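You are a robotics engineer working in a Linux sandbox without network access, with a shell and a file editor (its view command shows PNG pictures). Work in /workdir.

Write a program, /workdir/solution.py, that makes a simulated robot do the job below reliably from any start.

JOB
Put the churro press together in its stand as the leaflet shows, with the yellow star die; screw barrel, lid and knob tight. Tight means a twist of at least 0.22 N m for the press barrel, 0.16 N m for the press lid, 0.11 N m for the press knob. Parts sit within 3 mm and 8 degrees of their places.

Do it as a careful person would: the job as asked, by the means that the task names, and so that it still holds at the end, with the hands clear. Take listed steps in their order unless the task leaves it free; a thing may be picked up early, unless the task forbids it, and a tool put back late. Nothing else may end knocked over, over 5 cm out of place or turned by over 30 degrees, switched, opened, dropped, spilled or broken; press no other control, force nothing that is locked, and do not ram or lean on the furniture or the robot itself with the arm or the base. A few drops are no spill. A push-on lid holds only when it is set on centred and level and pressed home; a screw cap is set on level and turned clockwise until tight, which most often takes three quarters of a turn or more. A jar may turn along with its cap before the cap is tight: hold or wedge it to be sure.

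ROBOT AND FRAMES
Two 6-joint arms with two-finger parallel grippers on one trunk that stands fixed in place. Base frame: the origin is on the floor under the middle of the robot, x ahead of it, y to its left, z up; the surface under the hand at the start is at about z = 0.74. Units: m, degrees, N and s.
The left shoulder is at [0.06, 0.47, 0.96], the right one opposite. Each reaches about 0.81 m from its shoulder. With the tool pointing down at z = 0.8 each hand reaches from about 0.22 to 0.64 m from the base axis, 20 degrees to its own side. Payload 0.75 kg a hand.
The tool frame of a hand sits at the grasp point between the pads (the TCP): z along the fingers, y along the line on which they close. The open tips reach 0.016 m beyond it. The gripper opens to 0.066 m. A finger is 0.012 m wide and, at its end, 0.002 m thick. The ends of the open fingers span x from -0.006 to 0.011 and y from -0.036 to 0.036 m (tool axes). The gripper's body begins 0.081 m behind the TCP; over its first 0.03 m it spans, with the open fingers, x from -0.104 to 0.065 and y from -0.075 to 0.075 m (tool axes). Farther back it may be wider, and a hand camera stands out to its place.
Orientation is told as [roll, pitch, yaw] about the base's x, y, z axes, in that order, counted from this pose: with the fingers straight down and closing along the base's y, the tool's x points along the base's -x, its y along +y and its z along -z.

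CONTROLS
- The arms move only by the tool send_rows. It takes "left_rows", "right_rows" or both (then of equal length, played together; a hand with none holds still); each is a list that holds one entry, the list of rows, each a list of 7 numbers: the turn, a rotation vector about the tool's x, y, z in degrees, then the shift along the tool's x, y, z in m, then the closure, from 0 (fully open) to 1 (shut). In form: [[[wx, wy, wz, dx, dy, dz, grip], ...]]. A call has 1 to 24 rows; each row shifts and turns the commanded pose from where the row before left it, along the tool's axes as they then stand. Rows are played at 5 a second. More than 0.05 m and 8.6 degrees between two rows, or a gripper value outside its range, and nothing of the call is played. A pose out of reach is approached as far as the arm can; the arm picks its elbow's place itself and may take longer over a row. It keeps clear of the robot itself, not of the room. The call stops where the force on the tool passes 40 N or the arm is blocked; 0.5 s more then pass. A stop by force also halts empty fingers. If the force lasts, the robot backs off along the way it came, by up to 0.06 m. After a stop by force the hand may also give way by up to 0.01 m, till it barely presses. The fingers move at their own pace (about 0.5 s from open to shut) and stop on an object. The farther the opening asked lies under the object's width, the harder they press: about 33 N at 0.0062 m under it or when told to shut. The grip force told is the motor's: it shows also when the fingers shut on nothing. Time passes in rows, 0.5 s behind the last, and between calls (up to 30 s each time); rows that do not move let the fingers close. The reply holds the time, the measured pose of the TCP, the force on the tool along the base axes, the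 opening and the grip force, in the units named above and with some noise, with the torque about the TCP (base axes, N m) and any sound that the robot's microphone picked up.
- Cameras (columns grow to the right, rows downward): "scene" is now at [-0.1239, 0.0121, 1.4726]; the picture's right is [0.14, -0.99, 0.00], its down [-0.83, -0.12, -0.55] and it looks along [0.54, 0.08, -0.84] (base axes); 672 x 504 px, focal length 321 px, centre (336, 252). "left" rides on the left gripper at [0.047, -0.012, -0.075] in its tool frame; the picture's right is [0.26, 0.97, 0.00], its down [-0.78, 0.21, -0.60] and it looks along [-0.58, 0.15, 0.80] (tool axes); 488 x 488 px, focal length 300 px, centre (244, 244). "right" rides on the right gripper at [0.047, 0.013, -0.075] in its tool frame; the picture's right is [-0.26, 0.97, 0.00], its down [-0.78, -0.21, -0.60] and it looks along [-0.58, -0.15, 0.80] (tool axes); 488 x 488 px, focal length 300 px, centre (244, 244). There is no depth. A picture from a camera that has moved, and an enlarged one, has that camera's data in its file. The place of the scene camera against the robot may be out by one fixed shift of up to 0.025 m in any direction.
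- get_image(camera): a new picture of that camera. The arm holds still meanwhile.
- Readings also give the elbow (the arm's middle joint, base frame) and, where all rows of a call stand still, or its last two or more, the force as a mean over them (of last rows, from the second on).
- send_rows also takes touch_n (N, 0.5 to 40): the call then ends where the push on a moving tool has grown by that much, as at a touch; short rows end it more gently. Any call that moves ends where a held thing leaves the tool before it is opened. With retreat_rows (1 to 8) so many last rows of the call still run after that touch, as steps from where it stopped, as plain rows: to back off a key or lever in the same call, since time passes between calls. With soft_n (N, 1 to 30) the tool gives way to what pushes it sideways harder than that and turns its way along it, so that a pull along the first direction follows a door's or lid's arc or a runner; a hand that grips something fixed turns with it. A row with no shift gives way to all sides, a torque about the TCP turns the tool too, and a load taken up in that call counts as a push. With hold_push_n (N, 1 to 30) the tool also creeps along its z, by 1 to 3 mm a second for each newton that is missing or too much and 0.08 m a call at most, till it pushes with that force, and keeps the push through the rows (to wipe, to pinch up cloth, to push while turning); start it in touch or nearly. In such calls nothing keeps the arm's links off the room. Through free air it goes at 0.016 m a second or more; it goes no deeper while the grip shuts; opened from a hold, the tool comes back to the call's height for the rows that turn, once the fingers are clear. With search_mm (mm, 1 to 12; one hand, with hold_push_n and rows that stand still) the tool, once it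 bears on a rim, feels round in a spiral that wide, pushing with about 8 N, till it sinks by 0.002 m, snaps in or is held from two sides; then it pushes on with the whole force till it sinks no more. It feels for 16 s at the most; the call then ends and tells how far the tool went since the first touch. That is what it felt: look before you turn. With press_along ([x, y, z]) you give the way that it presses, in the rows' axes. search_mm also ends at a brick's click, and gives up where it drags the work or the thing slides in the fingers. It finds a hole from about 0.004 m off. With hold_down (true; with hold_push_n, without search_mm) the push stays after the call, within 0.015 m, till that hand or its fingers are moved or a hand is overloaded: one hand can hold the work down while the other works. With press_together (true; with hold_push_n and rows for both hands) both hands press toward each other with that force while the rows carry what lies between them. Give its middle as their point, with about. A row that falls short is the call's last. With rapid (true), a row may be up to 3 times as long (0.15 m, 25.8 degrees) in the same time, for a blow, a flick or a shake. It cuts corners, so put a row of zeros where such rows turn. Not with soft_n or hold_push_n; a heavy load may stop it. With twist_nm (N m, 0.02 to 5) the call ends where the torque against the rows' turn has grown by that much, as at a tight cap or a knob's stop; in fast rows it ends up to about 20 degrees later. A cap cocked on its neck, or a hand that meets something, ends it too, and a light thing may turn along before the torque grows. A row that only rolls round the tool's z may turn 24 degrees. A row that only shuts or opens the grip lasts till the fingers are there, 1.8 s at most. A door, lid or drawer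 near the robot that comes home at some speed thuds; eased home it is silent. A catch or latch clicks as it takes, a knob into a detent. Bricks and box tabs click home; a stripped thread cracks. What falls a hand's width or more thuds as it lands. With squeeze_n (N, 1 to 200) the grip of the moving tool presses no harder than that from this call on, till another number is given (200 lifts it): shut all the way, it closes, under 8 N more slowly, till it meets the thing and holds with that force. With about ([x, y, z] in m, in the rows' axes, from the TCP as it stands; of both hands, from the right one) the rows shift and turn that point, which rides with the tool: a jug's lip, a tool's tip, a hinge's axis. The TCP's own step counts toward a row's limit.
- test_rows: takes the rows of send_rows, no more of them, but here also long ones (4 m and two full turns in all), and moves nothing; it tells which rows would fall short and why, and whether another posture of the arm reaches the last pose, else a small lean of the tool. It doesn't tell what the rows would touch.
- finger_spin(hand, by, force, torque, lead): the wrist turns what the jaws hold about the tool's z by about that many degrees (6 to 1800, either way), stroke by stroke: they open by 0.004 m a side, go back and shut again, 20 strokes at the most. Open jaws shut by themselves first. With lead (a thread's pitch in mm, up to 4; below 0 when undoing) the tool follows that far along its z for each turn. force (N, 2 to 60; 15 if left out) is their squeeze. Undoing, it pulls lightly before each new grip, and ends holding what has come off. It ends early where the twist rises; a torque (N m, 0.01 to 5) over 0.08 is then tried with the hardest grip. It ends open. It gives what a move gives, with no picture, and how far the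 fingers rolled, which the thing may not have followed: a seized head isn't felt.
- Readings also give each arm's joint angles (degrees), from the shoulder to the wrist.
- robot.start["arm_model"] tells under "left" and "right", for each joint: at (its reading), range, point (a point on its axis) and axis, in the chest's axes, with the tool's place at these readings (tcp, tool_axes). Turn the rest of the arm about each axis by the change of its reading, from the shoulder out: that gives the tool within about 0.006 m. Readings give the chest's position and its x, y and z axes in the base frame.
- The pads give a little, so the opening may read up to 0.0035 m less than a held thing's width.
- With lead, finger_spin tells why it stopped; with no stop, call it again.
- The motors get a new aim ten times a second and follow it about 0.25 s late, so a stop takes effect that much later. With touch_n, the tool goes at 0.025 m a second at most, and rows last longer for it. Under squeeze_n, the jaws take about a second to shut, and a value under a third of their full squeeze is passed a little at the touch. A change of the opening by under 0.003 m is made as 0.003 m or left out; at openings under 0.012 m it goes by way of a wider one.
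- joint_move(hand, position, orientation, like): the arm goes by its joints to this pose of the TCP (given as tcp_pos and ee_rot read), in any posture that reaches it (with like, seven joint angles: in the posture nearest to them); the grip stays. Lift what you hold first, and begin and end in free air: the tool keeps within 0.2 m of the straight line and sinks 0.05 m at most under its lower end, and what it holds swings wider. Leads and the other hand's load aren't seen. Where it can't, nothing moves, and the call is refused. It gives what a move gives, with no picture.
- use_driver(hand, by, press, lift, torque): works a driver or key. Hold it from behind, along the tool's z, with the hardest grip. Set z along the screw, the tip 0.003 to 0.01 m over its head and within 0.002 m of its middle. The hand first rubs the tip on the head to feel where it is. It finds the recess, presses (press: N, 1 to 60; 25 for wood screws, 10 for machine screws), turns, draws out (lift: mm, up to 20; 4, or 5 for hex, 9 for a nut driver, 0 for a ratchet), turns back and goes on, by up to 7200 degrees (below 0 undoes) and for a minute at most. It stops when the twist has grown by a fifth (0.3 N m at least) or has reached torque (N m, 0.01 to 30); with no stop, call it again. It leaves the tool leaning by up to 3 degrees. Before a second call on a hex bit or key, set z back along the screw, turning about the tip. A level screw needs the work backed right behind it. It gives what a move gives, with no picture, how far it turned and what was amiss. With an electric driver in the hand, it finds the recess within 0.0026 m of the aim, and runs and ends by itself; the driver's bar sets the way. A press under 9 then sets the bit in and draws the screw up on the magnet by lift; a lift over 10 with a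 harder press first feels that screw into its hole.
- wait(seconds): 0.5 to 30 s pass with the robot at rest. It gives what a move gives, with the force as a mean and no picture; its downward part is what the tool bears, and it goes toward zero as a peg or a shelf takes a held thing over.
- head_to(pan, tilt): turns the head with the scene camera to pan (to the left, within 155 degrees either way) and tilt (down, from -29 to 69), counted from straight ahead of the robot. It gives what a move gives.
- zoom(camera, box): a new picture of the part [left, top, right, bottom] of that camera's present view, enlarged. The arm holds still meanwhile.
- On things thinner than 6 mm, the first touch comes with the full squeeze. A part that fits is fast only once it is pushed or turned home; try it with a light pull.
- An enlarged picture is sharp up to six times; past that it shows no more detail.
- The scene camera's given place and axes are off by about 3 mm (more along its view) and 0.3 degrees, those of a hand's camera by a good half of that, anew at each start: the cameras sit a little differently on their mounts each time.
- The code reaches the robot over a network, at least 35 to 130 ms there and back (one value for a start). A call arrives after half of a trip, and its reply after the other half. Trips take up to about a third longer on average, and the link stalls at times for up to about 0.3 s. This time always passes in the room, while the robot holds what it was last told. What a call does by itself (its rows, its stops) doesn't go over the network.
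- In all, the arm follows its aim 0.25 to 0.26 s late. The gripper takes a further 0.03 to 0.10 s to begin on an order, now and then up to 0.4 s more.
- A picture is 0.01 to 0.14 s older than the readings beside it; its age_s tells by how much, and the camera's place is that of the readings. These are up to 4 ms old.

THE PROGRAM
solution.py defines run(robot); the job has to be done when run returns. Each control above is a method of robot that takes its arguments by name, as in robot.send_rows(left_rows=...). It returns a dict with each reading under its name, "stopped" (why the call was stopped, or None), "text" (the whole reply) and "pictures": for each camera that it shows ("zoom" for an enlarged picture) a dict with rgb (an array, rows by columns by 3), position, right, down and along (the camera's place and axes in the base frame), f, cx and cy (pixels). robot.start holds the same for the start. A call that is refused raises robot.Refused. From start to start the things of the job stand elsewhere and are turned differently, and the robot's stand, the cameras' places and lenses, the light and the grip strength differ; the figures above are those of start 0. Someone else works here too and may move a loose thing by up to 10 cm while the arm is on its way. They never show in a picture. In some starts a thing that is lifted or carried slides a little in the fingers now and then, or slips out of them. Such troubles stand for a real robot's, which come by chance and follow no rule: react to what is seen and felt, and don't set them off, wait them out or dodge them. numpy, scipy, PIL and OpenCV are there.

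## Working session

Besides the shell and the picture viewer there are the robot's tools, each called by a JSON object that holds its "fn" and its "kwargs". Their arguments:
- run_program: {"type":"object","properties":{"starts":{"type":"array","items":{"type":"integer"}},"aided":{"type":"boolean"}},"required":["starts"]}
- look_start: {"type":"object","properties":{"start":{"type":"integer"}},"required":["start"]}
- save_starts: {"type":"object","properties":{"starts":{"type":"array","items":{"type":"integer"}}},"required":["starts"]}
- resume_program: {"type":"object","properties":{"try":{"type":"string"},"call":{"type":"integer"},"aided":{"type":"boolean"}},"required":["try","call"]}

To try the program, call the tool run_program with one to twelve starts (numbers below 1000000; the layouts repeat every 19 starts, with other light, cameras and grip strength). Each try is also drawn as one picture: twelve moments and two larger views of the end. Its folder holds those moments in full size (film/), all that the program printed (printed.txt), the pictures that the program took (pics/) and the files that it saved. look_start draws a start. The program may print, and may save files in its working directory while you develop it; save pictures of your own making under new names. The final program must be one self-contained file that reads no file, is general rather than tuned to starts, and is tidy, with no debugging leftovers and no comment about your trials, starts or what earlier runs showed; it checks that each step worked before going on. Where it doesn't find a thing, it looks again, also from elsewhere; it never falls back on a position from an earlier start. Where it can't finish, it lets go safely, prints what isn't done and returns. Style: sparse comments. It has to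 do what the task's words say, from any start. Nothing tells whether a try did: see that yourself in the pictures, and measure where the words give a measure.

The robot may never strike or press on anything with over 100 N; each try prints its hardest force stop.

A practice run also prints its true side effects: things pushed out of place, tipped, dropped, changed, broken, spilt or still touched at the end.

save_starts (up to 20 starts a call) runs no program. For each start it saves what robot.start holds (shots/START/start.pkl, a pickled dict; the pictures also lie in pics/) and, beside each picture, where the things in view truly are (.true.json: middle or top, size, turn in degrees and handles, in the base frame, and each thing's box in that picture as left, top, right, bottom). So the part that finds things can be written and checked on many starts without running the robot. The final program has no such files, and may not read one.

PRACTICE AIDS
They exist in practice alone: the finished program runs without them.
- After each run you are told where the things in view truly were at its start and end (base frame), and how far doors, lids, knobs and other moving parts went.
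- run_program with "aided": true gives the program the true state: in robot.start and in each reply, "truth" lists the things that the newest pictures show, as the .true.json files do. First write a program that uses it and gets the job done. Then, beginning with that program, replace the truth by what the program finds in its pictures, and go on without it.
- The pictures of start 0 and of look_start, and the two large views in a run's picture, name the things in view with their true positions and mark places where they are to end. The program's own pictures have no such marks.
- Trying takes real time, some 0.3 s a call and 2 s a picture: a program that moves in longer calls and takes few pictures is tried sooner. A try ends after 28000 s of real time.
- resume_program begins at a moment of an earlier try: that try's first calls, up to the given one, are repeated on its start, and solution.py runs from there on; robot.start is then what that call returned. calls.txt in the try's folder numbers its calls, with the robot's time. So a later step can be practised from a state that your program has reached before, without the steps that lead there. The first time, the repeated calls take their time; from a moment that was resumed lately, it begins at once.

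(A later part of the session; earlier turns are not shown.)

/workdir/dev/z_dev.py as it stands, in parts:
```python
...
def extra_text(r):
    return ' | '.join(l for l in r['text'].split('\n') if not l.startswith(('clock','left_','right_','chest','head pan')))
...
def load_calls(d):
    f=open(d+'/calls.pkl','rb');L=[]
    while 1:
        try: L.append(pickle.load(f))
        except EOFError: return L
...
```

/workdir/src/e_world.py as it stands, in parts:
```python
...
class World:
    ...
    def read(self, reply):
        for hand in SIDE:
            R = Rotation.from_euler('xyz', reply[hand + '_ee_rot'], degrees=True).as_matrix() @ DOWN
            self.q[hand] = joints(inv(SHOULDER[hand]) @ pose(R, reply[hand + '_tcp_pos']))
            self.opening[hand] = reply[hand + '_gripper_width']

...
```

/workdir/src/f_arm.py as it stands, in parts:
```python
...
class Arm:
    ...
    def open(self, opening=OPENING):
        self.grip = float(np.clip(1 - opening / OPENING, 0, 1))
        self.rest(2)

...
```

```bash
cd /workdir && grep -E "barrel|TROUBLE|CLOSED" runs/048_start201/log.txt | sed 's/  */ /g; s/score //; s/share /sh /' | cut -c1-200 | head -70
```

```text
 13 11 FIND barrel scene 0.84 (561.9 -121.2 747.3 lean 0.2 yaw 0) TRUE@13 [0.56, -0.107, 0.811] y-117 t0
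 69 158 see barrel scene 0.83 sh 1.00 chi 0.0 [ 0.41 -0.05 -0.42 0.01 0.02 0.00] (561.0 -113.6 745.5 lean 0.1 yaw 0)
 82 182 CLOSED stand 8.1 33.3 [-2.37 -0.70 -0.35 0.18 0.36 -0.43]
 112 219 see barrel scene 0.83 sh 1.00 chi 0.0 [ 0.12 0.01 -0.13 0.01 0.00 0.00] (560.9 -113.5 745.5 lean 0.1 yaw 0)
 118 219 see barrel scene 0.83 sh 1.00 chi 0.0 [ 0.10 0.01 -0.11 0.01 0.00 0.00] (560.9 -113.5 745.5 lean 0.1 yaw 0)
 134 249 CLOSED ring 49.9 22.7 [ 0.40 -1.22 2.24 -0.05 0.26 -0.17]
 175 287 see barrel scene 0.83 sh 1.00 chi 0.0 [ 0.08 -0.00 -0.09 0.01 0.01 -0.00] (560.8 -113.4 745.6 lean 0.1 yaw -0)
 187 310 CLOSED die 39.1 19.0 [-1.54 -0.06 -0.43 -0.15 -0.32 -0.05]
 222 341 see barrel scene 0.83 sh 1.00 chi 0.0 [ 0.10 -0.01 -0.10 0.01 0.01 0.00] (561.0 -113.3 745.3 lean 0.0 yaw -0)
 235 365 CLOSED seal 3.2 5.2 [-0.05 -0.63 1.25 -0.10 0.06 0.04]
 263 394 STEP mount barrel cpu 53
 270 398 see barrel scene 0.83 sh 1.00 chi 0.0 [ 0.06 0.02 -0.06 0.01 0.00 0.00] (561.0 -113.3 745.3 lean 0.0 yaw -0)
 270 398 PLAN barrel right tilt 45 cost 6.3 (direct inf, first 0.1 last 0.2) (317.5 188.0 740.0 lean 0.0 yaw 0)
 273 414 see barrel right 0.74 sh 0.98 chi 1.9 [-0.61 0.63 0.50 0.07 0.05 -0.01] (560.3 -112.7 745.9 lean 0.1 yaw -0)
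 273 414 PICK barrel (560.3 -113.2 746.1 lean 0.0 yaw -0) TRUE@273 [0.56, -0.107, 0.811] y-117 t0
 285 428 CLOSED barrel 41.2 32.3 [-0.83 -0.64 0.06 0.04 -0.34 0.02]
 287 431 see barrel scene 0.27 sh 0.91 chi 1.0 [-0.25 0.08 -0.12 0.07 0.83 -0.04] (558.0 -113.8 777.8 lean 1.8 yaw -0)
 288 431 see barrel scene 0.50 sh 0.79 chi 998.4 [-16.65 4.96 -14.84 1.55 0.33 -0.12] (541.6 -108.9 763.1 lean 1.7 yaw -0)
 289 431 see barrel right 0.45 sh 0.62 chi 6.6 [-0.66 -0.11 -1.94 0.24 0.50 -0.05] (557.6 -114.0 776.0 lean 1.4 yaw -0)
 290 431 see barrel right 0.44 sh 0.62 chi 6.4 [-0.66 -0.13 -1.92 0.23 0.49 -0.04] (557.6 -114.0 776.0 lean 1.4 yaw -0)
 295 444 TROUBLE the barrel did not come along @ mount:1973 > fetch:1712 > pick:1658
 307 454 FIND barrel scene 0.79 (561.9 -111.9 745.9 lean 0.1 yaw 0) TRUE@307 [0.561, -0.106, 0.811] y-119 t0
 307 454 PLAN barrel right tilt 45 cost 6.7 (direct inf, first 0.1 last 0.2) (317.5 188.0 740.0 lean 0.0 yaw 0)
 311 471 see barrel right 0.90 sh 0.89 chi 0.6 [-0.34 0.28 0.28 0.14 -0.09 -0.00] (561.5 -111.6 746.2 lean 0.1 yaw -0)
 311 471 PICK barrel (561.5 -111.7 746.3 lean 0.1 yaw -0) TRUE@311 [0.561, -0.106, 0.811] y-119 t0
 324 490 CLOSED barrel 42.0 32.7 [-1.14 -0.88 -0.46 -0.12 0.48 -0.09]
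 325 492 hidden barrel scene
 325 492 hidden barrel scene
 326 492 see barrel right 0.21 sh 0.84 chi 7.5 [-2.45 0.55 -0.43 -0.28 0.83 0.01] (556.1 -111.8 776.0 lean 2.0 yaw 0)
 327 492 see barrel right 0.22 sh 0.83 chi 21.2 [-3.60 0.79 -0.17 -0.22 1.42 -0.01] (554.9 -111.5 776.2 lean 2.5 yaw 0)
 332 502 TROUBLE the barrel did not come along @ mount:1973 > fetch:1712 > pick:1658
 345 514 FIND barrel scene 0.66 (271.0 9.3 789.5 lean 86.4 yaw 172) TRUE@345 [0.559, -0.108, 0.811] y-118 t0
 345 514 PLAN barrel left tilt 30 cost 5.8 (direct inf, first 1.3 last 0.2) (499.5 251.0 746.0 lean 0.0 yaw 0)
 348 550 see barrel left 0.18 sh 1.00 chi 425.5 [12.11 10.91 -5.28 0.03 -0.10 1.55] (283.2 20.2 784.2 lean 86.4 yaw 174)
 348 550 TROUBLE the barrel is not where it was @ mount:1973 > fetch:1712 > pick:1646 > hover:1608
 357 557 FIND barrel scene 0.67 (271.4 9.2 789.4 lean 86.4 yaw 172) TRUE@357 [0.559, -0.108, 0.811] y-118 t0
 357 557 PLAN barrel left tilt 20 cost 5.9 (direct inf, first 1.6 last 0.2) (317.5 342.0 740.0 lean 0.0 yaw 0)
 361 598 see barrel left 0.13 sh 0.90 chi 928.6 [-12.84 -3.05 -16.68 0.18 4.19 0.41] (258.5 6.2 772.7 lean 86.8 yaw 173)
 361 598 TROUBLE the barrel is not where it was @ mount:1973 > fetch:1712 > pick:1646 > hover:1608
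 371 609 FIND barrel scene None TRUE@371 [0.559, -0.108, 0.811] y-118 t0
 376 643 FIND barrel left 0.75 (283.7 532.4 767.8 lean 69.7 yaw -90) TRUE@376 [0.559, -0.108, 0.811] y-118 t0
 377 667 PLAN barrel left tilt 75 cost 8.4 (direct inf, first 1.2 last 0.2) (370.0 426.0 740.0 lean 0.0 yaw 0)
 381 682 see barrel left 0.21 sh 0.58 chi 109.7 [-2.14 1.80 3.53 -0.15 4.62 -0.53] (281.5 534.2 771.3 lean 65.1 yaw -91)
 381 682 TROUBLE the barrel is not where it was @ mount:1973 > fetch:1712 > pick:1646 > hover:1608
 391 691 FIND barrel scene None TRUE@391 [0.559, -0.108, 0.811] y-118 t0
 397 728 FIND barrel left 0.81 (283.3 592.3 770.6 lean 72.4 yaw -90) TRUE@397 [0.559, -0.108, 0.811] y-118 t0
 399 742 PLAN barrel left tilt 60 cost 6.2 (direct inf, first 1.1 last 0.2) (370.0 426.0 740.0 lean 0.0 yaw 0)
 403 758 see barrel left 0.18 sh 0.68 chi 1666.4 [22.52 -10.87 6.81 -0.41 -3.00 -1.18] (305.8 581.4 777.4 lean 75.4 yaw -92)
 403 758 TROUBLE the barrel is not where it was @ mount:1973 > fetch:1712 > pick:1646 > hover:1608
 413 768 FIND barrel scene None TRUE@413 [0.559, -0.108, 0.811] y-118 t0
 418 786 FIND barrel left 0.79 (152.8 601.8 793.9 lean 103.1 yaw 89) TRUE@418 [0.559, -0.108, 0.811] y-118 t0
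 419 794 PLAN barrel left tilt 45 cost 5.4 (direct inf, first 0.9 last 0.2) (370.0 426.0 740.0 lean 0.0 yaw 0)
 423 806 see barrel left 0.11 sh 0.97 chi 597.8 [ 0.61 9.02 11.80 -0.31 1.82 -1.70] (153.4 610.8 805.7 lean 104.9 yaw 88)
 423 806 TROUBLE the barrel is not where it was @ mount:1973 > fetch:1712 > pick:1646 > hover:1608
 433 816 FIND barrel scene None TRUE@433 [0.559, -0.108, 0.811] y-118 t0
 438 840 FIND barrel left 0.99 (272.9 481.7 769.9 lean 88.6 yaw -91) TRUE@438 [0.559, -0.108, 0.811] y-118 t0
 439 845 PLAN barrel left tilt 105 cost 13.8 (direct inf, first 2.1 last 0.2) (317.5 406.8 763.1 lean 90.0 yaw 0)
 442 859 see barrel left 0.36 sh 0.42 chi 1902.7 [-17.22 7.92 -3.69 0.01 -0.40 0.69] (255.7 489.6 766.2 lean 89.0 yaw -90)
 442 859 TROUBLE the barrel is not where it was @ mount:1973 > fetch:1712 > pick:1646 > hover:1608
 451 864 FIND barrel scene None TRUE@451 [0.559, -0.108, 0.811] y-118 t0
 457 888 FIND barrel left 0.87 (279.3 386.9 765.7 lean 73.6 yaw -91) TRUE@457 [0.559, -0.108, 0.811] y-118 t0
 459 900 PLAN barrel left tilt 75 cost 11.3 (direct inf, first 1.4 last 0.2) (499.5 251.0 746.0 lean 0.0 yaw 0)
 462 909 see barrel left 0.27 sh 0.29 chi 49.8 [-12.77 -6.34 -10.39 -0.07 -0.13 -0.22] (266.5 380.6 755.3 lean 73.7 yaw -91)
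 462 909 TROUBLE the barrel is not where it was @ mount:1973 > fetch:1712 > pick:1646 > hover:1608
 471 914 FIND barrel scene None TRUE@471 [0.559, -0.108, 0.811] y-118 t0
 477 937 FIND barrel left 0.83 (279.4 342.1 766.6 lean 74.8 yaw -91) TRUE@477 [0.559, -0.108, 0.811] y-118 t0
 479 952 PLAN barrel left tilt 75 cost 8.5 (direct inf, first 1.5 last 0.2) (370.0 426.0 740.0 lean 0.0 yaw 0)
 483 966 see barrel left 0.51 sh 0.31 chi 2075.6 [ 9.24 20.94 -11.70 -0.10 -1.47 -0.31] (288.6 363.0 754.9 lean 76.3 yaw -91)
 483 966 TROUBLE the barrel is not where it was @ mount:1973 > fetch:1712 > pick:1646 > hover:1608
 493 975 FIND barrel scene None TRUE@493 [0.559, -0.108, 0.811] y-118 t0
```

```bash
cd /workdir && ls runs/048_start201/fit | awk -F_ '$1>=270 && $1<=400' | tr '\n' ' '; ls runs/048_start201 | tr '\n' ' '; cat src/d_vision.py; cat dev/lib.py
```

```text
0270_scene_bar.jpg 0270_scene_barrel.jpg 0270_scene_die holder.jpg 0270_scene_green die.jpg 0270_scene_knob.jpg 0270_scene_lid.jpg 0270_scene_piston holder.jpg 0270_scene_piston.jpg 0270_scene_second tray.jpg 0270_scene_stand.jpg 0270_scene_tray.jpg 0270_scene_white die.jpg 0270_survey.jpg 0273_right_barrel.jpg 0287_scene_barrel.jpg 0288_scene_barrel.jpg 0289_right_barrel.jpg 0290_right_barrel.jpg 0307_scene_bar.jpg 0307_scene_die holder.jpg 0307_scene_green die.jpg 0307_scene_knob.jpg 0307_scene_lid.jpg 0307_scene_piston holder.jpg 0307_scene_piston.jpg 0307_scene_second tray.jpg 0307_scene_stand.jpg 0307_scene_tray.jpg 0307_scene_white die.jpg 0307_survey.jpg 0311_right_barrel.jpg 0326_right_barrel.jpg 0327_right_barrel.jpg 0345_scene_bar.jpg 0345_scene_die holder.jpg 0345_scene_green die.jpg 0345_scene_knob.jpg 0345_scene_lid.jpg 0345_scene_piston holder.jpg 0345_scene_piston.jpg 0345_scene_second tray.jpg 0345_scene_stand.jpg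 0345_scene_tray.jpg 0345_scene_white die.jpg 0345_survey.jpg 0348_left_barrel.jpg 0357_scene_bar.jpg 0357_scene_die holder.jpg 0357_scene_green die.jpg 0357_scene_knob.jpg 0357_scene_lid.jpg 0357_scene_piston holder.jpg 0357_scene_piston.jpg 0357_scene_second tray.jpg 0357_scene_stand.jpg 0357_scene_tray.jpg 0357_scene_white die.jpg 0357_survey.jpg 0361_left_barrel.jpg 0371_scene_bar.jpg 0371_scene_die holder.jpg 0371_scene_green die.jpg 0371_scene_knob.jpg 0371_scene_lid.jpg 0371_scene_piston holder.jpg 0371_scene_piston.jpg 0371_scene_second tray.jpg 0371_scene_stand.jpg 0371_scene_tray.jpg 0371_scene_white die.jpg 0371_survey.jpg 0381_left_barrel.jpg 0391_scene_bar.jpg 0391_scene_die holder.jpg 0391_scene_green die.jpg 0391_scene_knob.jpg 0391_scene_lid.jpg 0391_scene_piston holder.jpg 0391_scene_piston.jpg 0391_scene_second tray.jpg 0391_scene_stand.jpg 0391_scene_tray.jpg 0391_scene_white die.jpg 0391_survey.jpg bad_0287.pkl bad_0288.pkl bad_0289.pkl bad_0290.pkl bad_0326.pkl bad_0327.pkl bad_0348.pkl bad_0361.pkl bad_0381.pkl bad_0403.pkl bad_0423.pkl bad_0442.pkl bad_0462.pkl bad_0483.pkl bad_0502.pkl bad_0522.pkl calls.pkl calls.txt cp_mount_die.pkl cp_mount_ring.pkl cp_mount_seal.pkl cp_prepare.pkl cp_recover.pkl film film.png fit log.txt pics printed.txt solution.py # ---------------------------------------------------------------- pictures

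FRAME = {'scene': np.array([672, 504]), 'left': np.array([488, 488]), 'right': np.array([488, 488])}
FINGER_FACES = np.unique(ConvexHull(FINGER).equations.round(6), axis=0)
Fit = namedtuple('Fit', 'T info score share blur')

# Ranges of hue, saturation and brightness, the last against the bright parts of the picture.
COLOURS = {
    'red': [((-15, 20), (0.35, 1), (0.08, 9))],
    'yellow': [((36, 60), (0.62, 1), (0.25, 9)), ((45, 62), (0.44, 1), (0.7, 9))],
    'green': [((90, 150), (0.34, 1), (0.1, 9))],
    'pale green': [((55, 140), (0.1, 0.38), (0.35, 9))],
    'blue': [((195, 250), (0.2, 1), (0.05, 9))],
    'white': [((-60, 300), (0, 0.36), (0.6, 9))],
    'dark': [((-60, 300), (0, 0.45), (0, 0.52))],
    'steel': [((-60, 60), (0, 0.48), (0, 9)), ((25, 45), (0, 0.6), (0, 0.75)), ((60, 110), (0, 0.4), (0, 0.72))],
    'wood': [((26, 46), (0.4, 0.74), (0.3, 9))],
}


def fingers_hide(P, eye, opening):
    """Which points the fingers hide from eye, all in the tool's frame."""
    hidden = np.zeros(len(P), bool)
    for side in (1, -1):
        A, B = (X * [1, side, 1] - [0, opening / 2, 0] for X in (P, eye))
        rate = (B - A) @ FINGER_FACES[:, :3].T + 1e-12
        t = (1.5 * MM - FINGER_FACES[:, 3] - A @ FINGER_FACES[:, :3].T) / rate
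        hidden |= np.where(rate < 0, t, 0).max(1).clip(0) < np.where(rate > 0, t, 1).min(1).clip(None, 1)
    return hidden


def balls_hide(P, eye, centres, radii):
    rays, C = unit(P - eye), centres - eye
    along = np.clip(rays @ C.T, 0, norm(P - eye)[:, None])
    return (C * C).sum(1) + along * (along - 2 * rays @ C.T) < radii ** 2


def direction_bins(normals):
    return np.round(heading(normals.T) / np.pi * 12).astype(int) % 12


class Picture:
    """A picture with its edges. Poses and points are in the camera's frame."""

    def __init__(self, data):
        self.rgb = np.asarray(data['rgb'], np.uint8)
        self.f, self.centre = data['f'], np.array([data['cx'], data['cy']]) - 0.5
        self.size, self.masks = np.array(self.rgb.shape[1::-1]), {}
        r, g, b = cv2.split(cv2.GaussianBlur(np.sqrt(self.rgb.astype(np.float32) / 255 + 0.02), (0, 0), 0.9))
        tones = cv2.merge([(r + g + b) / 3, r - g, 0.4 * (r + g) - 0.8 * b])
        self.gx, self.gy = cv2.Sobel(tones, -1, 1, 0) / 8, cv2.Sobel(tones, -1, 0, 1) / 8

    def pixels(self, P):
        return self.centre + self.f * P[..., :2] / np.maximum(P[..., 2:], 1e-3)

    def inside(self, uv, border=3):
        return ((uv > border) & (uv < self.size - 1 - border)).all(-1)

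    def index(self, P):
        uv = np.clip(self.pixels(P) + 0.5, 0, self.size - 1).astype(int)
        return uv[..., 1], uv[..., 0]

    @cached_property
    def hsv(self):
        h, s, v = cv2.split(cv2.cvtColor(cv2.blur(self.rgb, (3, 3)).astype(np.float32) / 255, cv2.COLOR_RGB2HSV))
        return cv2.merge([((h + 60) % 360 - 60) * (s > 0.14), s, v / max(np.percentile(v[::4, ::4], 85), 0.55)])

    def coloured(self, colour, P):
        if colour not in self.masks:
            self.masks[colour] = np.any([cv2.inRange(self.hsv, *zip(*ranges)) for ranges in COLOURS[colour]], 0)
        return self.masks[colour][self.index(P)]

    @cached_property
    def edge_maps(self):
        """Blurred edge strength in twelve directions."""
        xx, xy, yy = ((a * b).sum(-1) for a, b in ((self.gx, self.gx), (self.gx, self.gy), (self.gy, self.gy)))
        maps = []
        for k in range(12):
            c, s = math.cos(k * math.pi / 12), math.sin(k * math.pi / 12)
            across = np.maximum(xx * c * c + 2 * xy * c * s + yy * s * s, 0)
            e = np.maximum(np.sqrt(across) - 1.5 * np.sqrt(np.maximum(xx + yy - across, 0)) - 0.002, 0)
            maps.append(cv2.GaussianBlur(cv2.dilate(e / (e + 0.012), np.ones((5, 5))), (0, 0), 2.5))
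        return np.array(maps)

    def outline(self, shape, T, hidden):
        """Visible edge points, their pixels and normals, and their share of the whole outline."""
        P, along = shape.outline(inv(T)[:3, 3])
        Q = apply(T, P)
        uv = self.pixels(Q)
        normals = unit(self.pixels(Q + 1e-4 * along @ T[:3, :3].T) - uv)[:, ::-1] * [1, -1]
        ok = self.inside(uv) & ~hidden(Q)
        return P[ok], uv[ok], normals[ok], ok.sum() / max(len(ok), 1)

    def slide(self, shape, T, hidden, reach):
        """Moves a pose across the picture, by reach pixels at most, to where its outline fits best."""
        P, uv, normals, _ = self.outline(shape, T, hidden)
        if len(P) < 12:
            return T
        maps = np.pad(self.edge_maps, ((0, 0), (reach, reach), (reach, reach)))
        bins = direction_bins(normals)
        votes = sum(maps[k, v:v + 2 * reach + 1, u:u + 2 * reach + 1] for (u, v), k in zip(uv.round().astype(int), bins))
        v, u = np.unravel_index(votes.argmax(), votes.shape)
        return shifted(T, np.array([u - reach, v - reach, 0]) * apply(T, P)[:, 2].mean() / self.f)

    def nearest_edges(self, uv, normals, reach):
        """How far along its normal each point finds an edge, and how surely."""
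        s = np.arange(-reach - 0.5, reach + 0.6, 0.5)
        line = (uv[:, None] + normals[:, None] * s[None, :, None]).astype(np.float32)
        gx, gy = (cv2.remap(g, line, None, cv2.INTER_CUBIC) for g in (self.gx, self.gy))
        nx, ny = normals[:, None, :1], normals[:, None, 1:]
        E = np.maximum(norm(gx * nx + gy * ny) - norm(gx * ny - gy * nx), 0)
        mid = E[:, 1:-1]
        peaks = ((mid >= E[:, :-2]) & (mid > E[:, 2:])) * mid / (mid + 0.03) * np.exp(-(s[1:-1] / reach) ** 2)
        j = peaks.argmax(1) + 1
        a, b, c = (E[np.arange(len(j)), j + k] for k in (-1, 0, 1))
        away = s[j] + 0.25 * np.clip((a - c) / np.minimum(a - 2 * b + c, -1e-9), -1, 1)
        return away, (peaks.max(1) > 0) * b * b / (b * b + 0.007 ** 2)

    def fit(self, shape, T, hidden, doubt, reaches=(12, 8, 6, 4, 3, 2, 2)):
        """Pulls a pose, of covariance doubt, onto the edges near its outline."""
        first, stiffness = T, np.linalg.inv(doubt)
        for reach in reaches:
            P, uv, normals, share = self.outline(shape, T, hidden)
            if len(P) < 16:
                return Fit(T, np.zeros((6, 6)), 0.0, 0.0, MM)
            away, sure = self.nearest_edges(uv, normals, reach)
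            Q = apply(T, P)
            g = np.c_[normals, -(normals * Q[:, :2]).sum(1) / Q[:, 2]] * (self.f / Q[:, 2:]) @ T[:3, :3]
            J = np.c_[g, np.cross(P, g)]
            noise = np.hypot(0.35, 0.08 * MM * self.f / Q[:, 2].mean())
            pull, d = stiffness @ offset(T, first), np.zeros(6)
            for _ in range(4):
                w = sure / (1 + ((away - J @ d) / (0.3 * reach + 0.1)) ** 2) ** 2 * min(1, 30 / len(P)) / noise ** 2
                info = (J.T * w) @ J
                d = np.linalg.solve(info + stiffness, (J.T * w) @ away + pull)
            T = nudged(T, d)
        score = (sure * (abs(away - J @ d) < 2.5 * noise + 0.2)).mean()
        return Fit(T, info, score, share, noise * Q[:, 2].mean() / self.f / shape.size)


import glob,sys,os
sys.path.insert(0,'/workdir/dev')
from mont import mont
for f in sorted(glob.glob('/workdir/src/*.py'))+['/workdir/dev/z_dev.py']: exec(compile(open(f).read(),f,'exec'))
DEV.log=sys.stdout
import types
_m=types.ModuleType('<run_path>');_m.__dict__.update(globals());sys.modules['<run_path>']=_m
def load_mosaic(s):
    n,tr,(w,m)=pickle.load(open(f'/workdir/runs/015_start{s}/cp_mosaic.pkl','rb'));return tr,w,m
def load_pic(run,n):
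    a=[c[0] for c in load_calls('/workdir/runs/'+run) if c[1] in('zoom','get_image')]
    b=sorted({int(os.path.basename(f).split('_')[0]) for f in glob.glob(f'/workdir/runs/{run}/pics/*.png')})
    f=glob.glob(f'/workdir/runs/{run}/pics/{b[a.index(n)-len(a)]:03d}_*.json')[0];d=json.load(open(f));d['rgb']=cv2.imread(f[:-4]+'png')[...,::-1].copy();return d
def run_mosaic(run,last):
    t=[load_pic(run,n) for n in range(last-5,last+1)]
    return Picture(dict(t[0],rgb=np.vstack([np.hstack([x['rgb'] for x in t[i:i+3]]) for i in(0,3)])))
def load_job(run,tag,n=None):
    j=pickle.load(open(f'/workdir/runs/{run}/cp_{tag}.pkl','rb'))[2]
    for o in (j,j.world,j.eyes,j.eyes.ground,*j.arms,*j.world.sights): o.__class__=globals()[type(o).__name__]
    if n: j.world.read([c[3] for c in load_calls('/workdir/runs/'+run) if c[0]<=n and 'left_tcp_pos' in c[3]][-1])
    return j
def load_set(s,skip=None):
    m,tr,C,q,poses=pickle.load(open(glob.glob('/workdir/dev/set/*_start%s.pkl'%s)[0],'rb'))
    w=World();w.q=q;w.opening=dict.fromkeys(SIDE,OPENING);w.unknown('scene',C,covariance(1,.1))
    if skip is not None:
        for n,T in poses.items():
            if n not in skip: w.lay(n,T)
    return Picture(m),tr,w
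```

```bash
cd /workdir && cat dev/mont.py && python3 - <<'E'
import cv2,numpy as np
d='runs/048_start201/fit/'
fs=['0273_right_barrel','0287_scene_barrel','0288_scene_barrel','0289_right_barrel','0311_right_barrel','0326_right_barrel','0348_left_barrel','0381_left_barrel']
ims=[cv2.resize(cv2.imread(d+f+'.jpg'),(450,400)) for f in fs]
cv2.imwrite('/tmp/m.png',np.vstack([np.hstack(ims[:4]),np.hstack(ims[4:])]))
E
```

```text
import sys
from PIL import Image, ImageDraw
def mont(files,out,cols=2,scale=1.0,label=True):
    ims=[Image.open(f).convert('RGB') if isinstance(f,str) else Image.fromarray(f) for f in files]
    ims=[i.resize((int(i.width*scale),int(i.height*scale)),Image.LANCZOS) for i in ims]
    w=max(i.width for i in ims);h=max(i.height for i in ims)
    rows=(len(ims)+cols-1)//cols
    M=Image.new('RGB',(w*cols,h*rows))
    for k,i in enumerate(ims):
        if label and isinstance(files[k],str):
            p=files[k].split('/'); ImageDraw.Draw(i).text((2,2),(p[-3]+' ' if len(p)>2 else '')+p[-1][:-4],fill=(0,255,255))
        M.paste(i,((k%cols)*w,(k//cols)*h))
    M.save(out)
if __name__=='__main__':
    mont(sys.argv[4:],sys.argv[1],int(sys.argv[2]),float(sys.argv[3]))
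```

View /tmp/m.png

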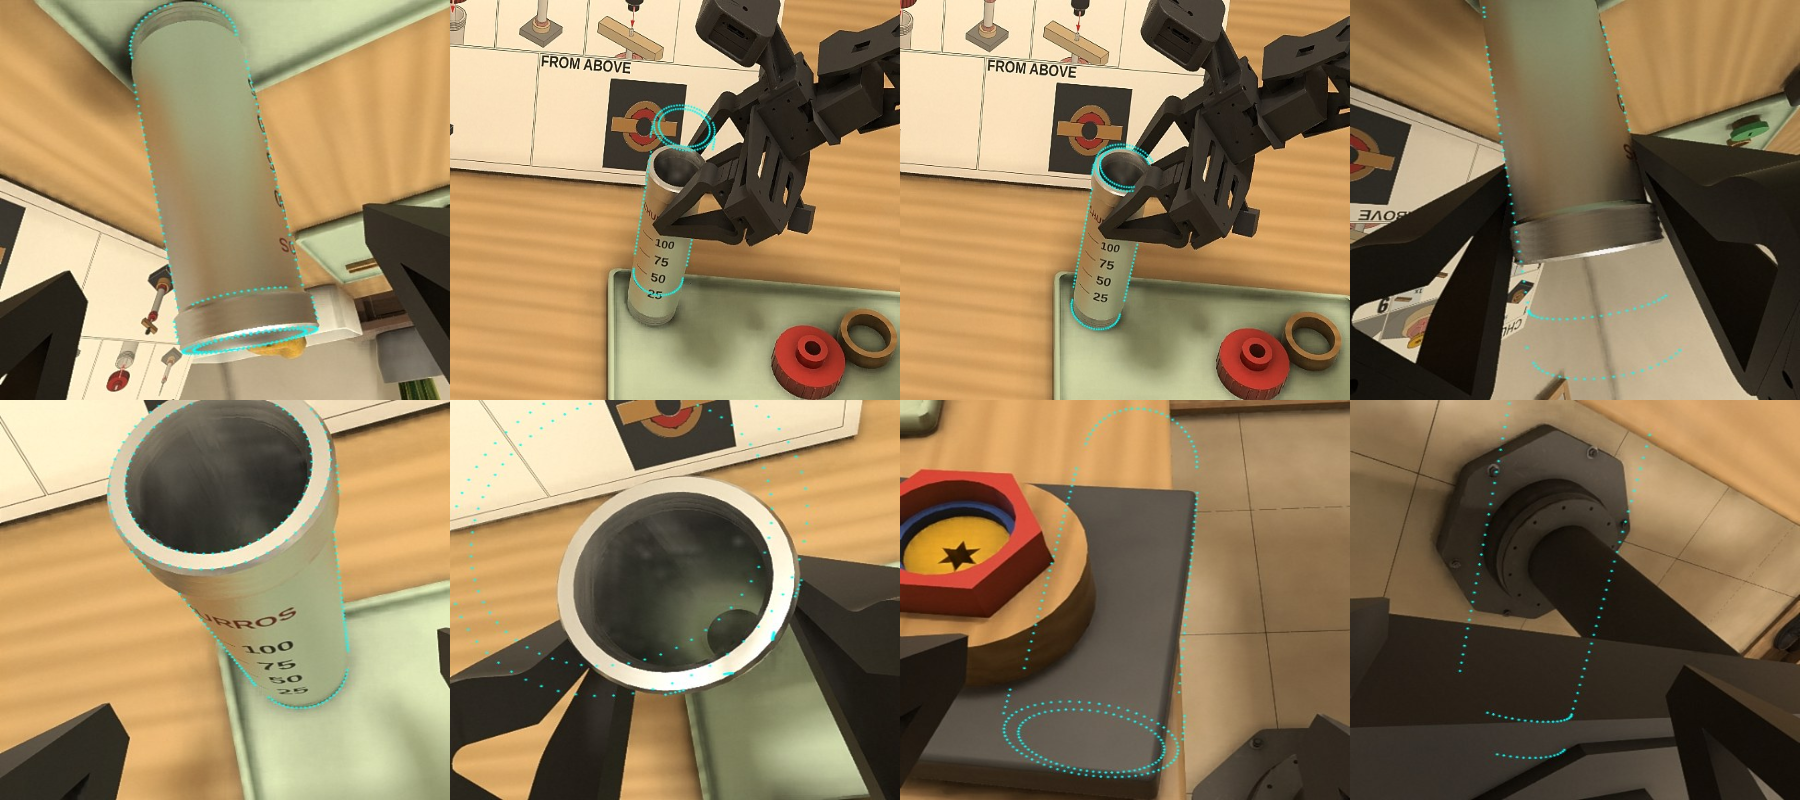

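```bash
cd /workdir && export OPENBLAS_NUM_THREADS=1 && python3 - <<'E'
exec(open('dev/lib.py').read())
for c in load_calls('/workdir/runs/048_start201'):
    if c[0] in (284,285,286,291,292,293,294,323,324,325,328,329,330) and 'right_tcp_pos' in c[3]:
        r=c[3];print(c[0],c[1],r['right_tcp_pos'],r['right_wrist_force'],r['right_gripper_width'],r['right_grip_force'],r['stopped'],extra_text(r), len(c[2].get('right_rows',[[]])[0]), {k:v for k,v in c[2].items() if 'rows' not in k})
E
grep -l "did not come along" runs/04[0-8]*/log.txt; grep -h "did not come along" runs/04[0-8]*/log.txt | cut -c1-70
```

```text
284 send_rows [0.5588, -0.1099, 0.8204] [-16.5, -9.9, 5.2] 0.0609 0.0 None right joints allow a turn about the tool's z of: [260.0, -90.0] 1 {}
285 send_rows [0.5592, -0.1096, 0.8204] [-14.0, -8.3, 5.4] 0.0412 32.3 None right joints allow a turn about the tool's z of: [260.0, -90.0] 4 {'squeeze_n': 60}
286 send_rows [0.5578, -0.1094, 0.8524] [4.3, 1.7, -3.5] 0.0412 32.8 None right joints allow a turn about the tool's z of: [250.0, -90.0] 8 {}
291 send_rows [0.5581, -0.1092, 0.8527] [7.1, 2.3, -0.5] 0.0412 33.0 None right joints allow a turn about the tool's z of: [250.0, -90.0] 1 {}
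292 send_rows [0.5591, -0.1088, 0.8532] [5.2, 1.5, -0.7] 0.0412 33.1 None right joints allow a turn about the tool's z of: [250.0, -90.0] 1 {}
293 send_rows [0.56, -0.1087, 0.8536] [-0.4, 1.2, -0.2] 0.0412 33.3 None right joints allow a turn about the tool's z of: [250.0, -90.0] 3 {}
294 send_rows [0.56, -0.1087, 0.8537] [0.8, 0.8, -1.0] 0.0592 0.0 None right joints allow a turn about the tool's z of: [250.0, -90.0] 2 {}
323 send_rows [0.5544, -0.1005, 0.8224] [-13.9, -13.2, 6.0] 0.0609 0.1 None right joints allow a turn about the tool's z of: [260.0, -80.0] 1 {}
324 send_rows [0.5554, -0.0999, 0.8223] [-12.7, -13.3, 6.5] 0.042 32.7 None right joints allow a turn about the tool's z of: [260.0, -80.0] 4 {'squeeze_n': 60}
325 send_rows [0.554, -0.1006, 0.8527] [1.7, 0.9, -11.3] 0.0412 32.8 None right joints allow a turn about the tool's z of: [270.0, -70.0] 8 {}
328 send_rows [0.5545, -0.1008, 0.8531] [6.1, 7.6, -8.3] 0.0412 33.7 None right joints allow a turn about the tool's z of: [270.0, -80.0] 1 {}
329 send_rows [0.5558, -0.1006, 0.854] [8.7, 9.5, -6.9] 0.0412 32.8 None right joints allow a turn about the tool's z of: [270.0, -80.0] 1 {}
330 send_rows [0.5552, -0.1011, 0.853] [-5.1, -6.4, -2.2] 0.0412 32.9 None right joints allow a turn about the tool's z of: [270.0, -70.0] 3 {}
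runs/048_start201/log.txt
 295   444 TROUBLE the barrel did not come along @ mount:1973 > fetch:
 332   502 TROUBLE the barrel did not come along @ mount:1973 > fetch:
```

```bash
cd /workdir && export OPENBLAS_NUM_THREADS=1 && grep -n "def note_candidate" -A4 dev/z_dev.py; grep -n "def note_fit" -A14 dev/z_dev.py; cat src/e_world.py | sed -n 1,200p
```

```text
81:def note_candidate(name,tilt,C,fit,worth): CAND.append((worth,tilt,C@fit.T,fit))
82-def note_survey(world,picture):
83-    img=picture.rgb.copy()
84-    for n in world.holder: overlay(picture,n,inv(world.pose('scene'))@world.pose(n),world.screen('scene',[n]),img)
85-    save_img('survey',img)
20:def note_fit(world,picture,camera,name,T,fit,hidden):
21-    C=world.pose(camera);A,B=C@T,C@fit.T
22-    d=np.r_[B[:3,3]-A[:3,3],rotvec(B[:3,:3]@A[:3,:3].T)]
23-    note('  see %-6s %-5s score %.2f share %.2f chi %5.1f'%(name,camera,fit.score,fit.share,world.surprise(camera,name,fit)),show(d),where(B))
24-    if fit.score<0.66 and name not in ROUGH and DEV.log is not sys.stdout: fake_module();pickle.dump((world,camera,name),open('bad_%04d.pkl'%DEV.n,'wb'))
25-    save_img(camera+'_'+name,overlay(picture,name,fit.T,hidden))
26-class Spy:
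27-    def __init__(s,robot): s._r=robot;s.start=robot.start;s.Refused=robot.Refused;s.see(robot.start)
28-    def see(s,r):
29-        DEV.clock=r.get('clock',DEV.clock)
30-        for t in r.get('truth',[]) or []: DEV.truth[t['name']]=dict(t,n=DEV.n)
31-    def __getattr__(s,name):
32-        if name.startswith('_'): raise AttributeError(name)
33-        def f(**k):
34-            DEV.n+=1
# ------------------------------------------------------------- world model

def covariance(mm, degrees, R=np.eye(3)):
    """Of a pose with axes R, from its doubt along and about its parent's axes."""
    sd = np.r_[np.ones(3) * mm * MM, np.ones(3) * degrees * DEG]
    A = np.kron(np.eye(2), R)
    return A.T @ np.diag(sd ** 2) @ A


TRUNK = [(Shape().solid(rectangle(626, 1220), 0, 102), pose(p=[-0.13, 0, TABLE]))] + [
    (Shape().solid(88, 90, 165).solid(62, 90, 260), pose(p=[*T[:2, 3], TABLE])) for T in SHOULDER.values()]


class Sight:
    """A part's pose as one camera saw it, linearised about the present estimate."""

    def __init__(self, eye, thing, fit):
        self.eye, self.thing, self.T, self.at = eye, thing, fit.T, None
        ray = np.r_[max(0.002, 0.8 * fit.blur) * inv(fit.T)[:3, 3], 0, 0, 0]
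        floor = (covariance(0.15, 0.15) + np.outer(ray, ray)) / max(fit.share, 0.2)
        self.info = np.linalg.inv(np.linalg.inv(fit.info + 1e-2 * np.eye(6)) + floor)

    def error(self, world):
        if self.at is None or abs(world.x[self.index] - self.at).max() > 0.002:
            T, self.J, self.index = world.predict(self.eye, self.thing)
            self.miss, self.at = offset(self.T, T), world.x[self.index]
        return self.miss + self.J @ (world.x[self.index] - self.at)


class World:
    """Where the parts are, and how arms and cameras differ from their readings, fitted to all sightings."""

    def __init__(self):
        self.x, self.cov, self.prior = np.zeros(0), np.zeros((0, 0)), np.zeros((0, 0))
        self.slot, self.guess, self.sights = {}, [], []
        self.holder, self.keep_out, self.offered = {}, [], set()
        self.q, self.opening = {}, {}
        for hand in SIDE:
            self.unknown((hand, 'joints'), None, np.diag(np.radians([1.2, 0.8, 0.8, 3, 2, 3]) ** 2))
            self.unknown((hand, 'base'), SHOULDER[hand], covariance([3, 3, 2], [0.35, 0.35, 0.01]))
            self.unknown(hand, MOUNT[hand], covariance(1.8, 0.2))

    def read(self, reply):
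        for hand in SIDE:
            R = Rotation.from_euler('xyz', reply[hand + '_ee_rot'], degrees=True).as_matrix() @ DOWN
            self.q[hand] = joints(inv(SHOULDER[hand]) @ pose(R, reply[hand + '_tcp_pos']))
            self.opening[hand] = reply[hand + '_gripper_width']

    def unknown(self, key, T, cov):
        self.slot[key] = len(self.guess)
        self.guess.append(T)
        self.x = np.r_[self.x, np.zeros(6)]
        self.cov, self.prior = block_diag(self.cov, cov), block_diag(self.prior, np.linalg.inv(cov))

    def put(self, name, T, mm, degrees, holder=None):
        """From now on the part is about at T and goes along with its holder, a hand or the stand."""
        self.holder[name] = holder
        T = inv(self.frame(holder)) @ T
        self.unknown(name, T, covariance(mm, degrees, T[:3, :3]))

    def lay(self, name, T):
        """The thing rests by itself, about at T."""
        if name in HEAVY:
            self.put(name, pose(levelled(T)[:3, :3], [*T[:2, 3], TABLE]), [30, 30, 0.1], [0.05, 0.05, 10])
        elif name in self.offered and norm((inv(self.pose('stand')) @ T)[:2, 3]) < 0.005:
            self.put(name, T, [10, 10, 6], 4, 'stand')
        elif lean(T) < 4 * DEG:
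            self.put(name, levelled(T), [30, 30, 6], [1, 1, 10])
        else:
            self.put(name, T, [30, 30, 6], 8)

    def forget(self, name):
        self.put(name, self.pose(name), 50, 30)
        del self.holder[name]

    def value(self, slot):
        return nudged(self.guess[slot], self.x[6 * slot:6 * slot + 6])

    def local(self, key):
        return self.value(self.slot[key])

    def zeros(self, hand):
        return self.x.reshape(-1, 6)[self.slot[hand, 'joints']]

    def links(self, hand, q=None):
        return self.local((hand, 'base')) @ frames((self.q[hand] if q is None else q) + self.zeros(hand))

    def tool(self, hand, q=None):
        return self.links(hand, q)[..., -1, :, :]

    def joints(self, hand, T):
        return joints(inv(self.local((hand, 'base'))) @ T) - self.zeros(hand)

    def frame(self, holder):
        return self.tool(holder) if holder in SIDE else self.local(holder) if holder else pose()

    def carrier(self, key):
        holder = key if key in SIDE else self.holder.get(key)
        return self.slot[key], holder, self.q[holder] if holder in SIDE else self.slot.get(holder)

    def pose(self, key):
        """Of a part or a camera, in the room."""
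        return self.frame(self.carrier(key)[1]) @ self.local(key)

    def loose(self):
        return [name for name, holder in self.holder.items() if holder is None]

    def held(self, hand):
        return next((name for name, holder in self.holder.items() if holder == hand), None)

    def chain(self, slot, holder, state):
        T, motions = self.value(slot), {}
        if holder in SIDE:
            F = self.links(holder, state)
            T = F[-1] @ T
            motions = {self.slot[holder, 'base']: adjoint(self.local((holder, 'base'))),
                       self.slot[holder, 'joints']: jacobian(F, np.zeros(3))}
        elif holder:
            T, motions = self.value(state) @ T, {state: adjoint(self.value(state))}
        return T, {**motions, slot: adjoint(T)}

    def predict(self, eye, thing):
        """A thing's pose in a camera's frame, and its derivative by the unknowns at index."""
        (C, ours), (T, its) = self.chain(*eye), self.chain(*thing)
        slots = sorted({*ours, *its})
        J = adjoint(inv(T)) @ np.hstack([its.get(k, 0) - ours.get(k, 0) for k in slots])
        return inv(C) @ T, J, (6 * np.array(slots)[:, None] + np.arange(6)).ravel()

    def expect(self, camera, name, q=None):
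        eye = self.carrier(camera) if q is None else (self.slot[camera], camera, q)
        T, J, index = self.predict(eye, self.carrier(name))
        return T, J @ self.cov[np.ix_(index, index)] @ J.T

    def sight(self, camera, name, fit):
        rough = fit._replace(info=fit.info / 500)
        return Sight(self.carrier(camera), self.carrier(name), rough if name in ROUGH else fit)

    def surprise(self, camera, name, fit):
        sight = self.sight(camera, name, fit)
        miss = sight.error(self)
        return miss @ np.linalg.solve(self.expect(camera, name)[1] + np.linalg.inv(sight.info), miss)

    def learn(self, camera, name, fit):
        self.sights.append(self.sight(camera, name, fit))
        for round_ in range(3):
            H, g = self.prior.copy(), self.prior @ self.x
            for sight in self.sights:
                miss = sight.error(self)
                new = round_ == 0 and sight is self.sights[-1]
                A = sight.J.T @ sight.info / (1 if new else 1 + miss @ sight.info @ miss / 15)
                H[np.ix_(sight.index, sight.index)] += A @ sight.J
                g[sight.index] += A @ miss
            self.x = self.x - np.linalg.solve(H, g)
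        self.cov = np.linalg.inv(H)

    def bodies(self, skip=()):
        return TRUNK + [(SHAPES[name], self.pose(name)) for name, holder in self.holder.items()
                        if name not in skip and (holder != 'stand' or holder in self.holder)]

    def laden(self, name):
        """A thing's shape, with the parts that it carries as solids that hide its edges."""
        shape, heights = copy(SHAPES[name]), {part: self.local(part)[2, 3] for part in self.holder}
        shape.solids = shape.solids + [(section, z0 + z, z1 + z, hole) for part, z in heights.items()
                                       if self.holder[part] == name for section, z0, z1, hole in SHAPES[part].solids]
        return shape

    def room(self, centres, radii, skip=()):
        """The least distance, up to 5 cm, from each set of balls to the things in the room."""
        P = centres.reshape(-1, 3)
        r = np.broadcast_to(radii, centres.shape[:-1]).ravel()
        least = np.minimum(P[:, 2] - r - TABLE, 0.05)
        for shape, T in self.bodies(skip) + self.keep_out:
            middle, size = apply(T, shape.middle), shape.size + 0.05
            near = np.flatnonzero(abs(P[:, 1] - middle[1]) < size + r)
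            near = near[norm(P[near] - middle) < size + r[near]]
            least[near] = np.minimum(least[near], shape.distance(apply(inv(T), P[near])) - r[near])
        return least.reshape(centres.shape[:-1]).min(-1)

    def screen(self, camera, skip):
        """A function that tells which points, in the camera's frame, something else hides."""
        C = self.pose(camera)
        bodies = [(shape, inv(T) @ C) for shape, T in self.bodies(skip)]
        middles = np.array([apply(inv(M), shape.middle) for shape, M in bodies])
        sizes = np.array([shape.size for shape, _ in bodies])
        hands = [(inv(self.tool(hand)) @ C, self.opening[hand]) for hand in SIDE]
        arms = [arm_balls(self.links(hand), hand_balls(0)) for hand in SIDE if hand != camera]

        def hidden(Q):
            Q = Q - 0.003 * unit(Q)
            near = balls_hide(Q, np.zeros(3), middles, sizes).any(0)
            masks = [shape.hides(apply(M, Q), M[:3, 3], 0.2 * MM) for (shape, M), ok in zip(bodies, near) if ok]
            masks += [fingers_hide(apply(M, Q), M[:3, 3], opening) for M, opening in hands]
            masks += [balls_hide(apply(C, Q), C[:3, 3], centres[r > 0], r[r > 0]).any(1) for centres, r in arms]
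            return np.any(masks, 0)
        return hidden
```

```bash
cd /workdir && grep -E "FIND [a-z ]* (left|right) " runs/0[34]*/log.txt | grep -v None | sed 's/  */ /g; s/runs.//; s/.log.txt//' | cut -c1-150; grep -c -E "FIND [a-z ]* (left|right) None" runs/0[34]*/log.txt | grep -v ":0"
```

```text
031_start126: 677 922 FIND lid right 0.73 (482.3 -74.4 770.9 lean 89.5 yaw 30) TRUE@677 [0.489, -0.09, 0.768] y31 t89
031_start126: 810 1123 FIND lid right 0.76 (358.2 -221.0 775.5 lean 89.2 yaw -70) TRUE@810 [0.349, -0.233, 0.773] y-70 t90
031_start129: 265 412 FIND die right 0.88 (281.1 -58.7 773.3 lean 0.3 yaw -0) TRUE@265 [0.281, -0.059, 0.783] y-93 t0
031_start130: 932 1241 FIND knob left 0.55 (396.6 101.0 756.2 lean 5.1 yaw -0) TRUE@932 [0.392, 0.101, 0.753] y-55 t0
034_start129: 18 410 FIND die right 0.95 (281.3 -58.4 773.4 lean 1.0 yaw 0) TRUE@18 [0.281, -0.059, 0.783] y-93 t0
036_start136: 643 918 FIND piston right 0.65 (358.5 -126.9 771.1 lean 100.3 yaw 160) TRUE@643 [0.398, -0.033, 0.756] y128 t98
036_start142: 234 371 FIND die left 0.99 (320.0 130.5 789.3 lean 2.4 yaw -0) TRUE@234 [0.326, 0.138, 0.792] y153 t44
036_start144: 35 87 FIND piston left 0.77 (431.8 214.3 742.3 lean 0.4 yaw -0) TRUE@35 [0.581, -0.374, 0.838] y49 t0
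036_start144: 500 1170 FIND piston left 0.87 (665.4 10.5 765.1 lean 97.2 yaw 169) TRUE@500 [0.581, -0.374, 0.838] y49 t0
036_start144: 716 1477 FIND die left 0.95 (376.1 299.4 740.7 lean 6.9 yaw 0) TRUE@716 [0.375, 0.299, 0.75] y129 t8
036_start146:1144 1642 FIND knob left 0.71 (384.0 219.7 790.0 lean 94.4 yaw 178) TRUE@1144 [0.139, 0.043, 0.894] y71 t52
036_start148: 559 915 FIND piston left 0.91 (179.6 -371.8 765.0 lean 94.0 yaw 179) TRUE@559 [0.524, -0.08, 0.751] y-71 t94
036_start148: 575 951 FIND piston right 0.74 (429.4 -100.9 761.5 lean 98.1 yaw 100) TRUE@575 [0.524, -0.08, 0.751] y-71 t94
036_start148: 591 990 FIND piston right 0.74 (428.6 -100.5 762.6 lean 96.7 yaw 101) TRUE@591 [0.524, -0.08, 0.751] y-71 t94
036_start148: 607 1029 FIND piston right 0.75 (428.0 -100.5 763.2 lean 96.0 yaw 101) TRUE@607 [0.524, -0.08, 0.751] y-71 t94
036_start148: 664 1153 FIND piston right 0.77 (430.0 -103.2 761.2 lean 94.2 yaw 100) TRUE@664 [0.524, -0.08, 0.751] y-71 t94
039_start142: 16 365 FIND die left 0.83 (322.4 141.1 782.2 lean 42.0 yaw -22) TRUE@16 [0.326, 0.138, 0.792] y153 t44
040_start142: 16 368 FIND die left 0.85 (323.3 141.2 783.5 lean 42.4 yaw -22) TRUE@16 [0.326, 0.138, 0.792] y153 t44
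044_start159: 756 1220 FIND piston right 0.70 (275.5 -389.9 764.4 lean 92.0 yaw 9) TRUE@756 [0.286, -0.487, 0.751] y178 t95
044_start159: 776 1270 FIND piston left 0.67 (730.0 315.5 759.8 lean 96.8 yaw -66) TRUE@776 [0.286, -0.487, 0.751] y178 t95
044_start159: 838 1401 FIND piston right 0.67 (277.4 -393.1 765.5 lean 98.5 yaw 4) TRUE@838 [0.286, -0.487, 0.751] y178 t95
044_start162: 32 76 FIND piston right 0.75 (206.9 -135.6 741.2 lean 0.2 yaw -0) TRUE@32 [0.208, -0.12, 0.838] y-11 t0
044_start163: 972 1349 FIND knob right 0.73 (360.2 -278.2 736.5 lean 0.1 yaw 0) TRUE@972 [0.362, -0.275, 0.753] y-176 t0
044_start163: 987 1390 FIND knob right 0.96 (352.5 -278.6 731.6 lean 11.6 yaw -0) TRUE@987 [0.362, -0.275, 0.753] y-176 t0
044_start163:1002 1430 FIND knob right 0.98 (353.8 -275.9 732.4 lean 10.5 yaw 0) TRUE@1002 [0.362, -0.275, 0.753] y-176 t0
044_start163:1017 1471 FIND knob right 0.97 (354.1 -279.0 732.5 lean 9.3 yaw -0) TRUE@1017 [0.362, -0.275, 0.753] y-176 t0
044_start163:1033 1511 FIND knob right 0.79 (358.4 -278.3 735.7 lean 0.1 yaw 0) TRUE@1033 [0.362, -0.275, 0.753] y-176 t0
044_start163:1049 1551 FIND knob right 0.97 (353.7 -279.7 730.0 lean 9.1 yaw -0) TRUE@1049 [0.362, -0.275, 0.753] y-176 t0
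044_start167: 295 515 FIND die right 0.87 (438.9 58.5 746.0 lean 41.9 yaw 150) TRUE@295 [0.439, 0.066, 0.753] y-27 t42
045_start162: 15 430 FIND seal left 0.90 (359.3 182.9 783.2 lean 50.4 yaw 147) TRUE@15 [0.361, 0.183, 0.785] y-126 t50
047_start178: 34 72 FIND piston right 0.88 (216.2 -385.2 742.9 lean 0.1 yaw 0) TRUE@34 [0.217, -0.378, 0.838] y-133 t0
047_start182: 382 578 FIND die left 0.94 (377.8 298.1 743.2 lean 7.5 yaw -0) TRUE@382 [0.375, 0.299, 0.75] y126 t8
048_start200: 41 85 FIND piston right 0.78 (211.8 -122.3 741.4 lean 0.1 yaw 0) TRUE@41 [0.208, -0.12, 0.838] y-11 t0
048_start201: 376 643 FIND barrel left 0.75 (283.7 532.4 767.8 lean 69.7 yaw -90) TRUE@376 [0.559, -0.108, 0.811] y-118 t0
048_start201: 397 728 FIND barrel left 0.81 (283.3 592.3 770.6 lean 72.4 yaw -90) TRUE@397 [0.559, -0.108, 0.811] y-118 t0
048_start201: 418 786 FIND barrel left 0.79 (152.8 601.8 793.9 lean 103.1 yaw 89) TRUE@418 [0.559, -0.108, 0.811] y-118 t0
048_start201: 438 840 FIND barrel left 0.99 (272.9 481.7 769.9 lean 88.6 yaw -91) TRUE@438 [0.559, -0.108, 0.811] y-118 t0
048_start201: 457 888 FIND barrel left 0.87 (279.3 386.9 765.7 lean 73.6 yaw -91) TRUE@457 [0.559, -0.108, 0.811] y-118 t0
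048_start201: 477 937 FIND barrel left 0.83 (279.4 342.1 766.6 lean 74.8 yaw -91) TRUE@477 [0.559, -0.108, 0.811] y-118 t0
048_start201: 498 994 FIND barrel left 0.76 (206.6 216.8 769.7 lean 90.0 yaw 30) TRUE@498 [0.559, -0.108, 0.811] y-118 t0
048_start201: 517 1052 FIND barrel left 0.83 (270.2 140.9 793.0 lean 89.9 yaw 90) TRUE@517 [0.559, -0.108, 0.811] y-118 t0
runs/031_start126/log.txt:24
runs/036_start144/log.txt:60
runs/036_start146/log.txt:16
runs/036_start148/log.txt:9
runs/044_start159/log.txt:23
runs/044_start162/log.txt:72
runs/044_start163/log.txt:7
runs/047_start178/log.txt:3
runs/047_start182/log.txt:19
runs/048_start200/log.txt:4
```

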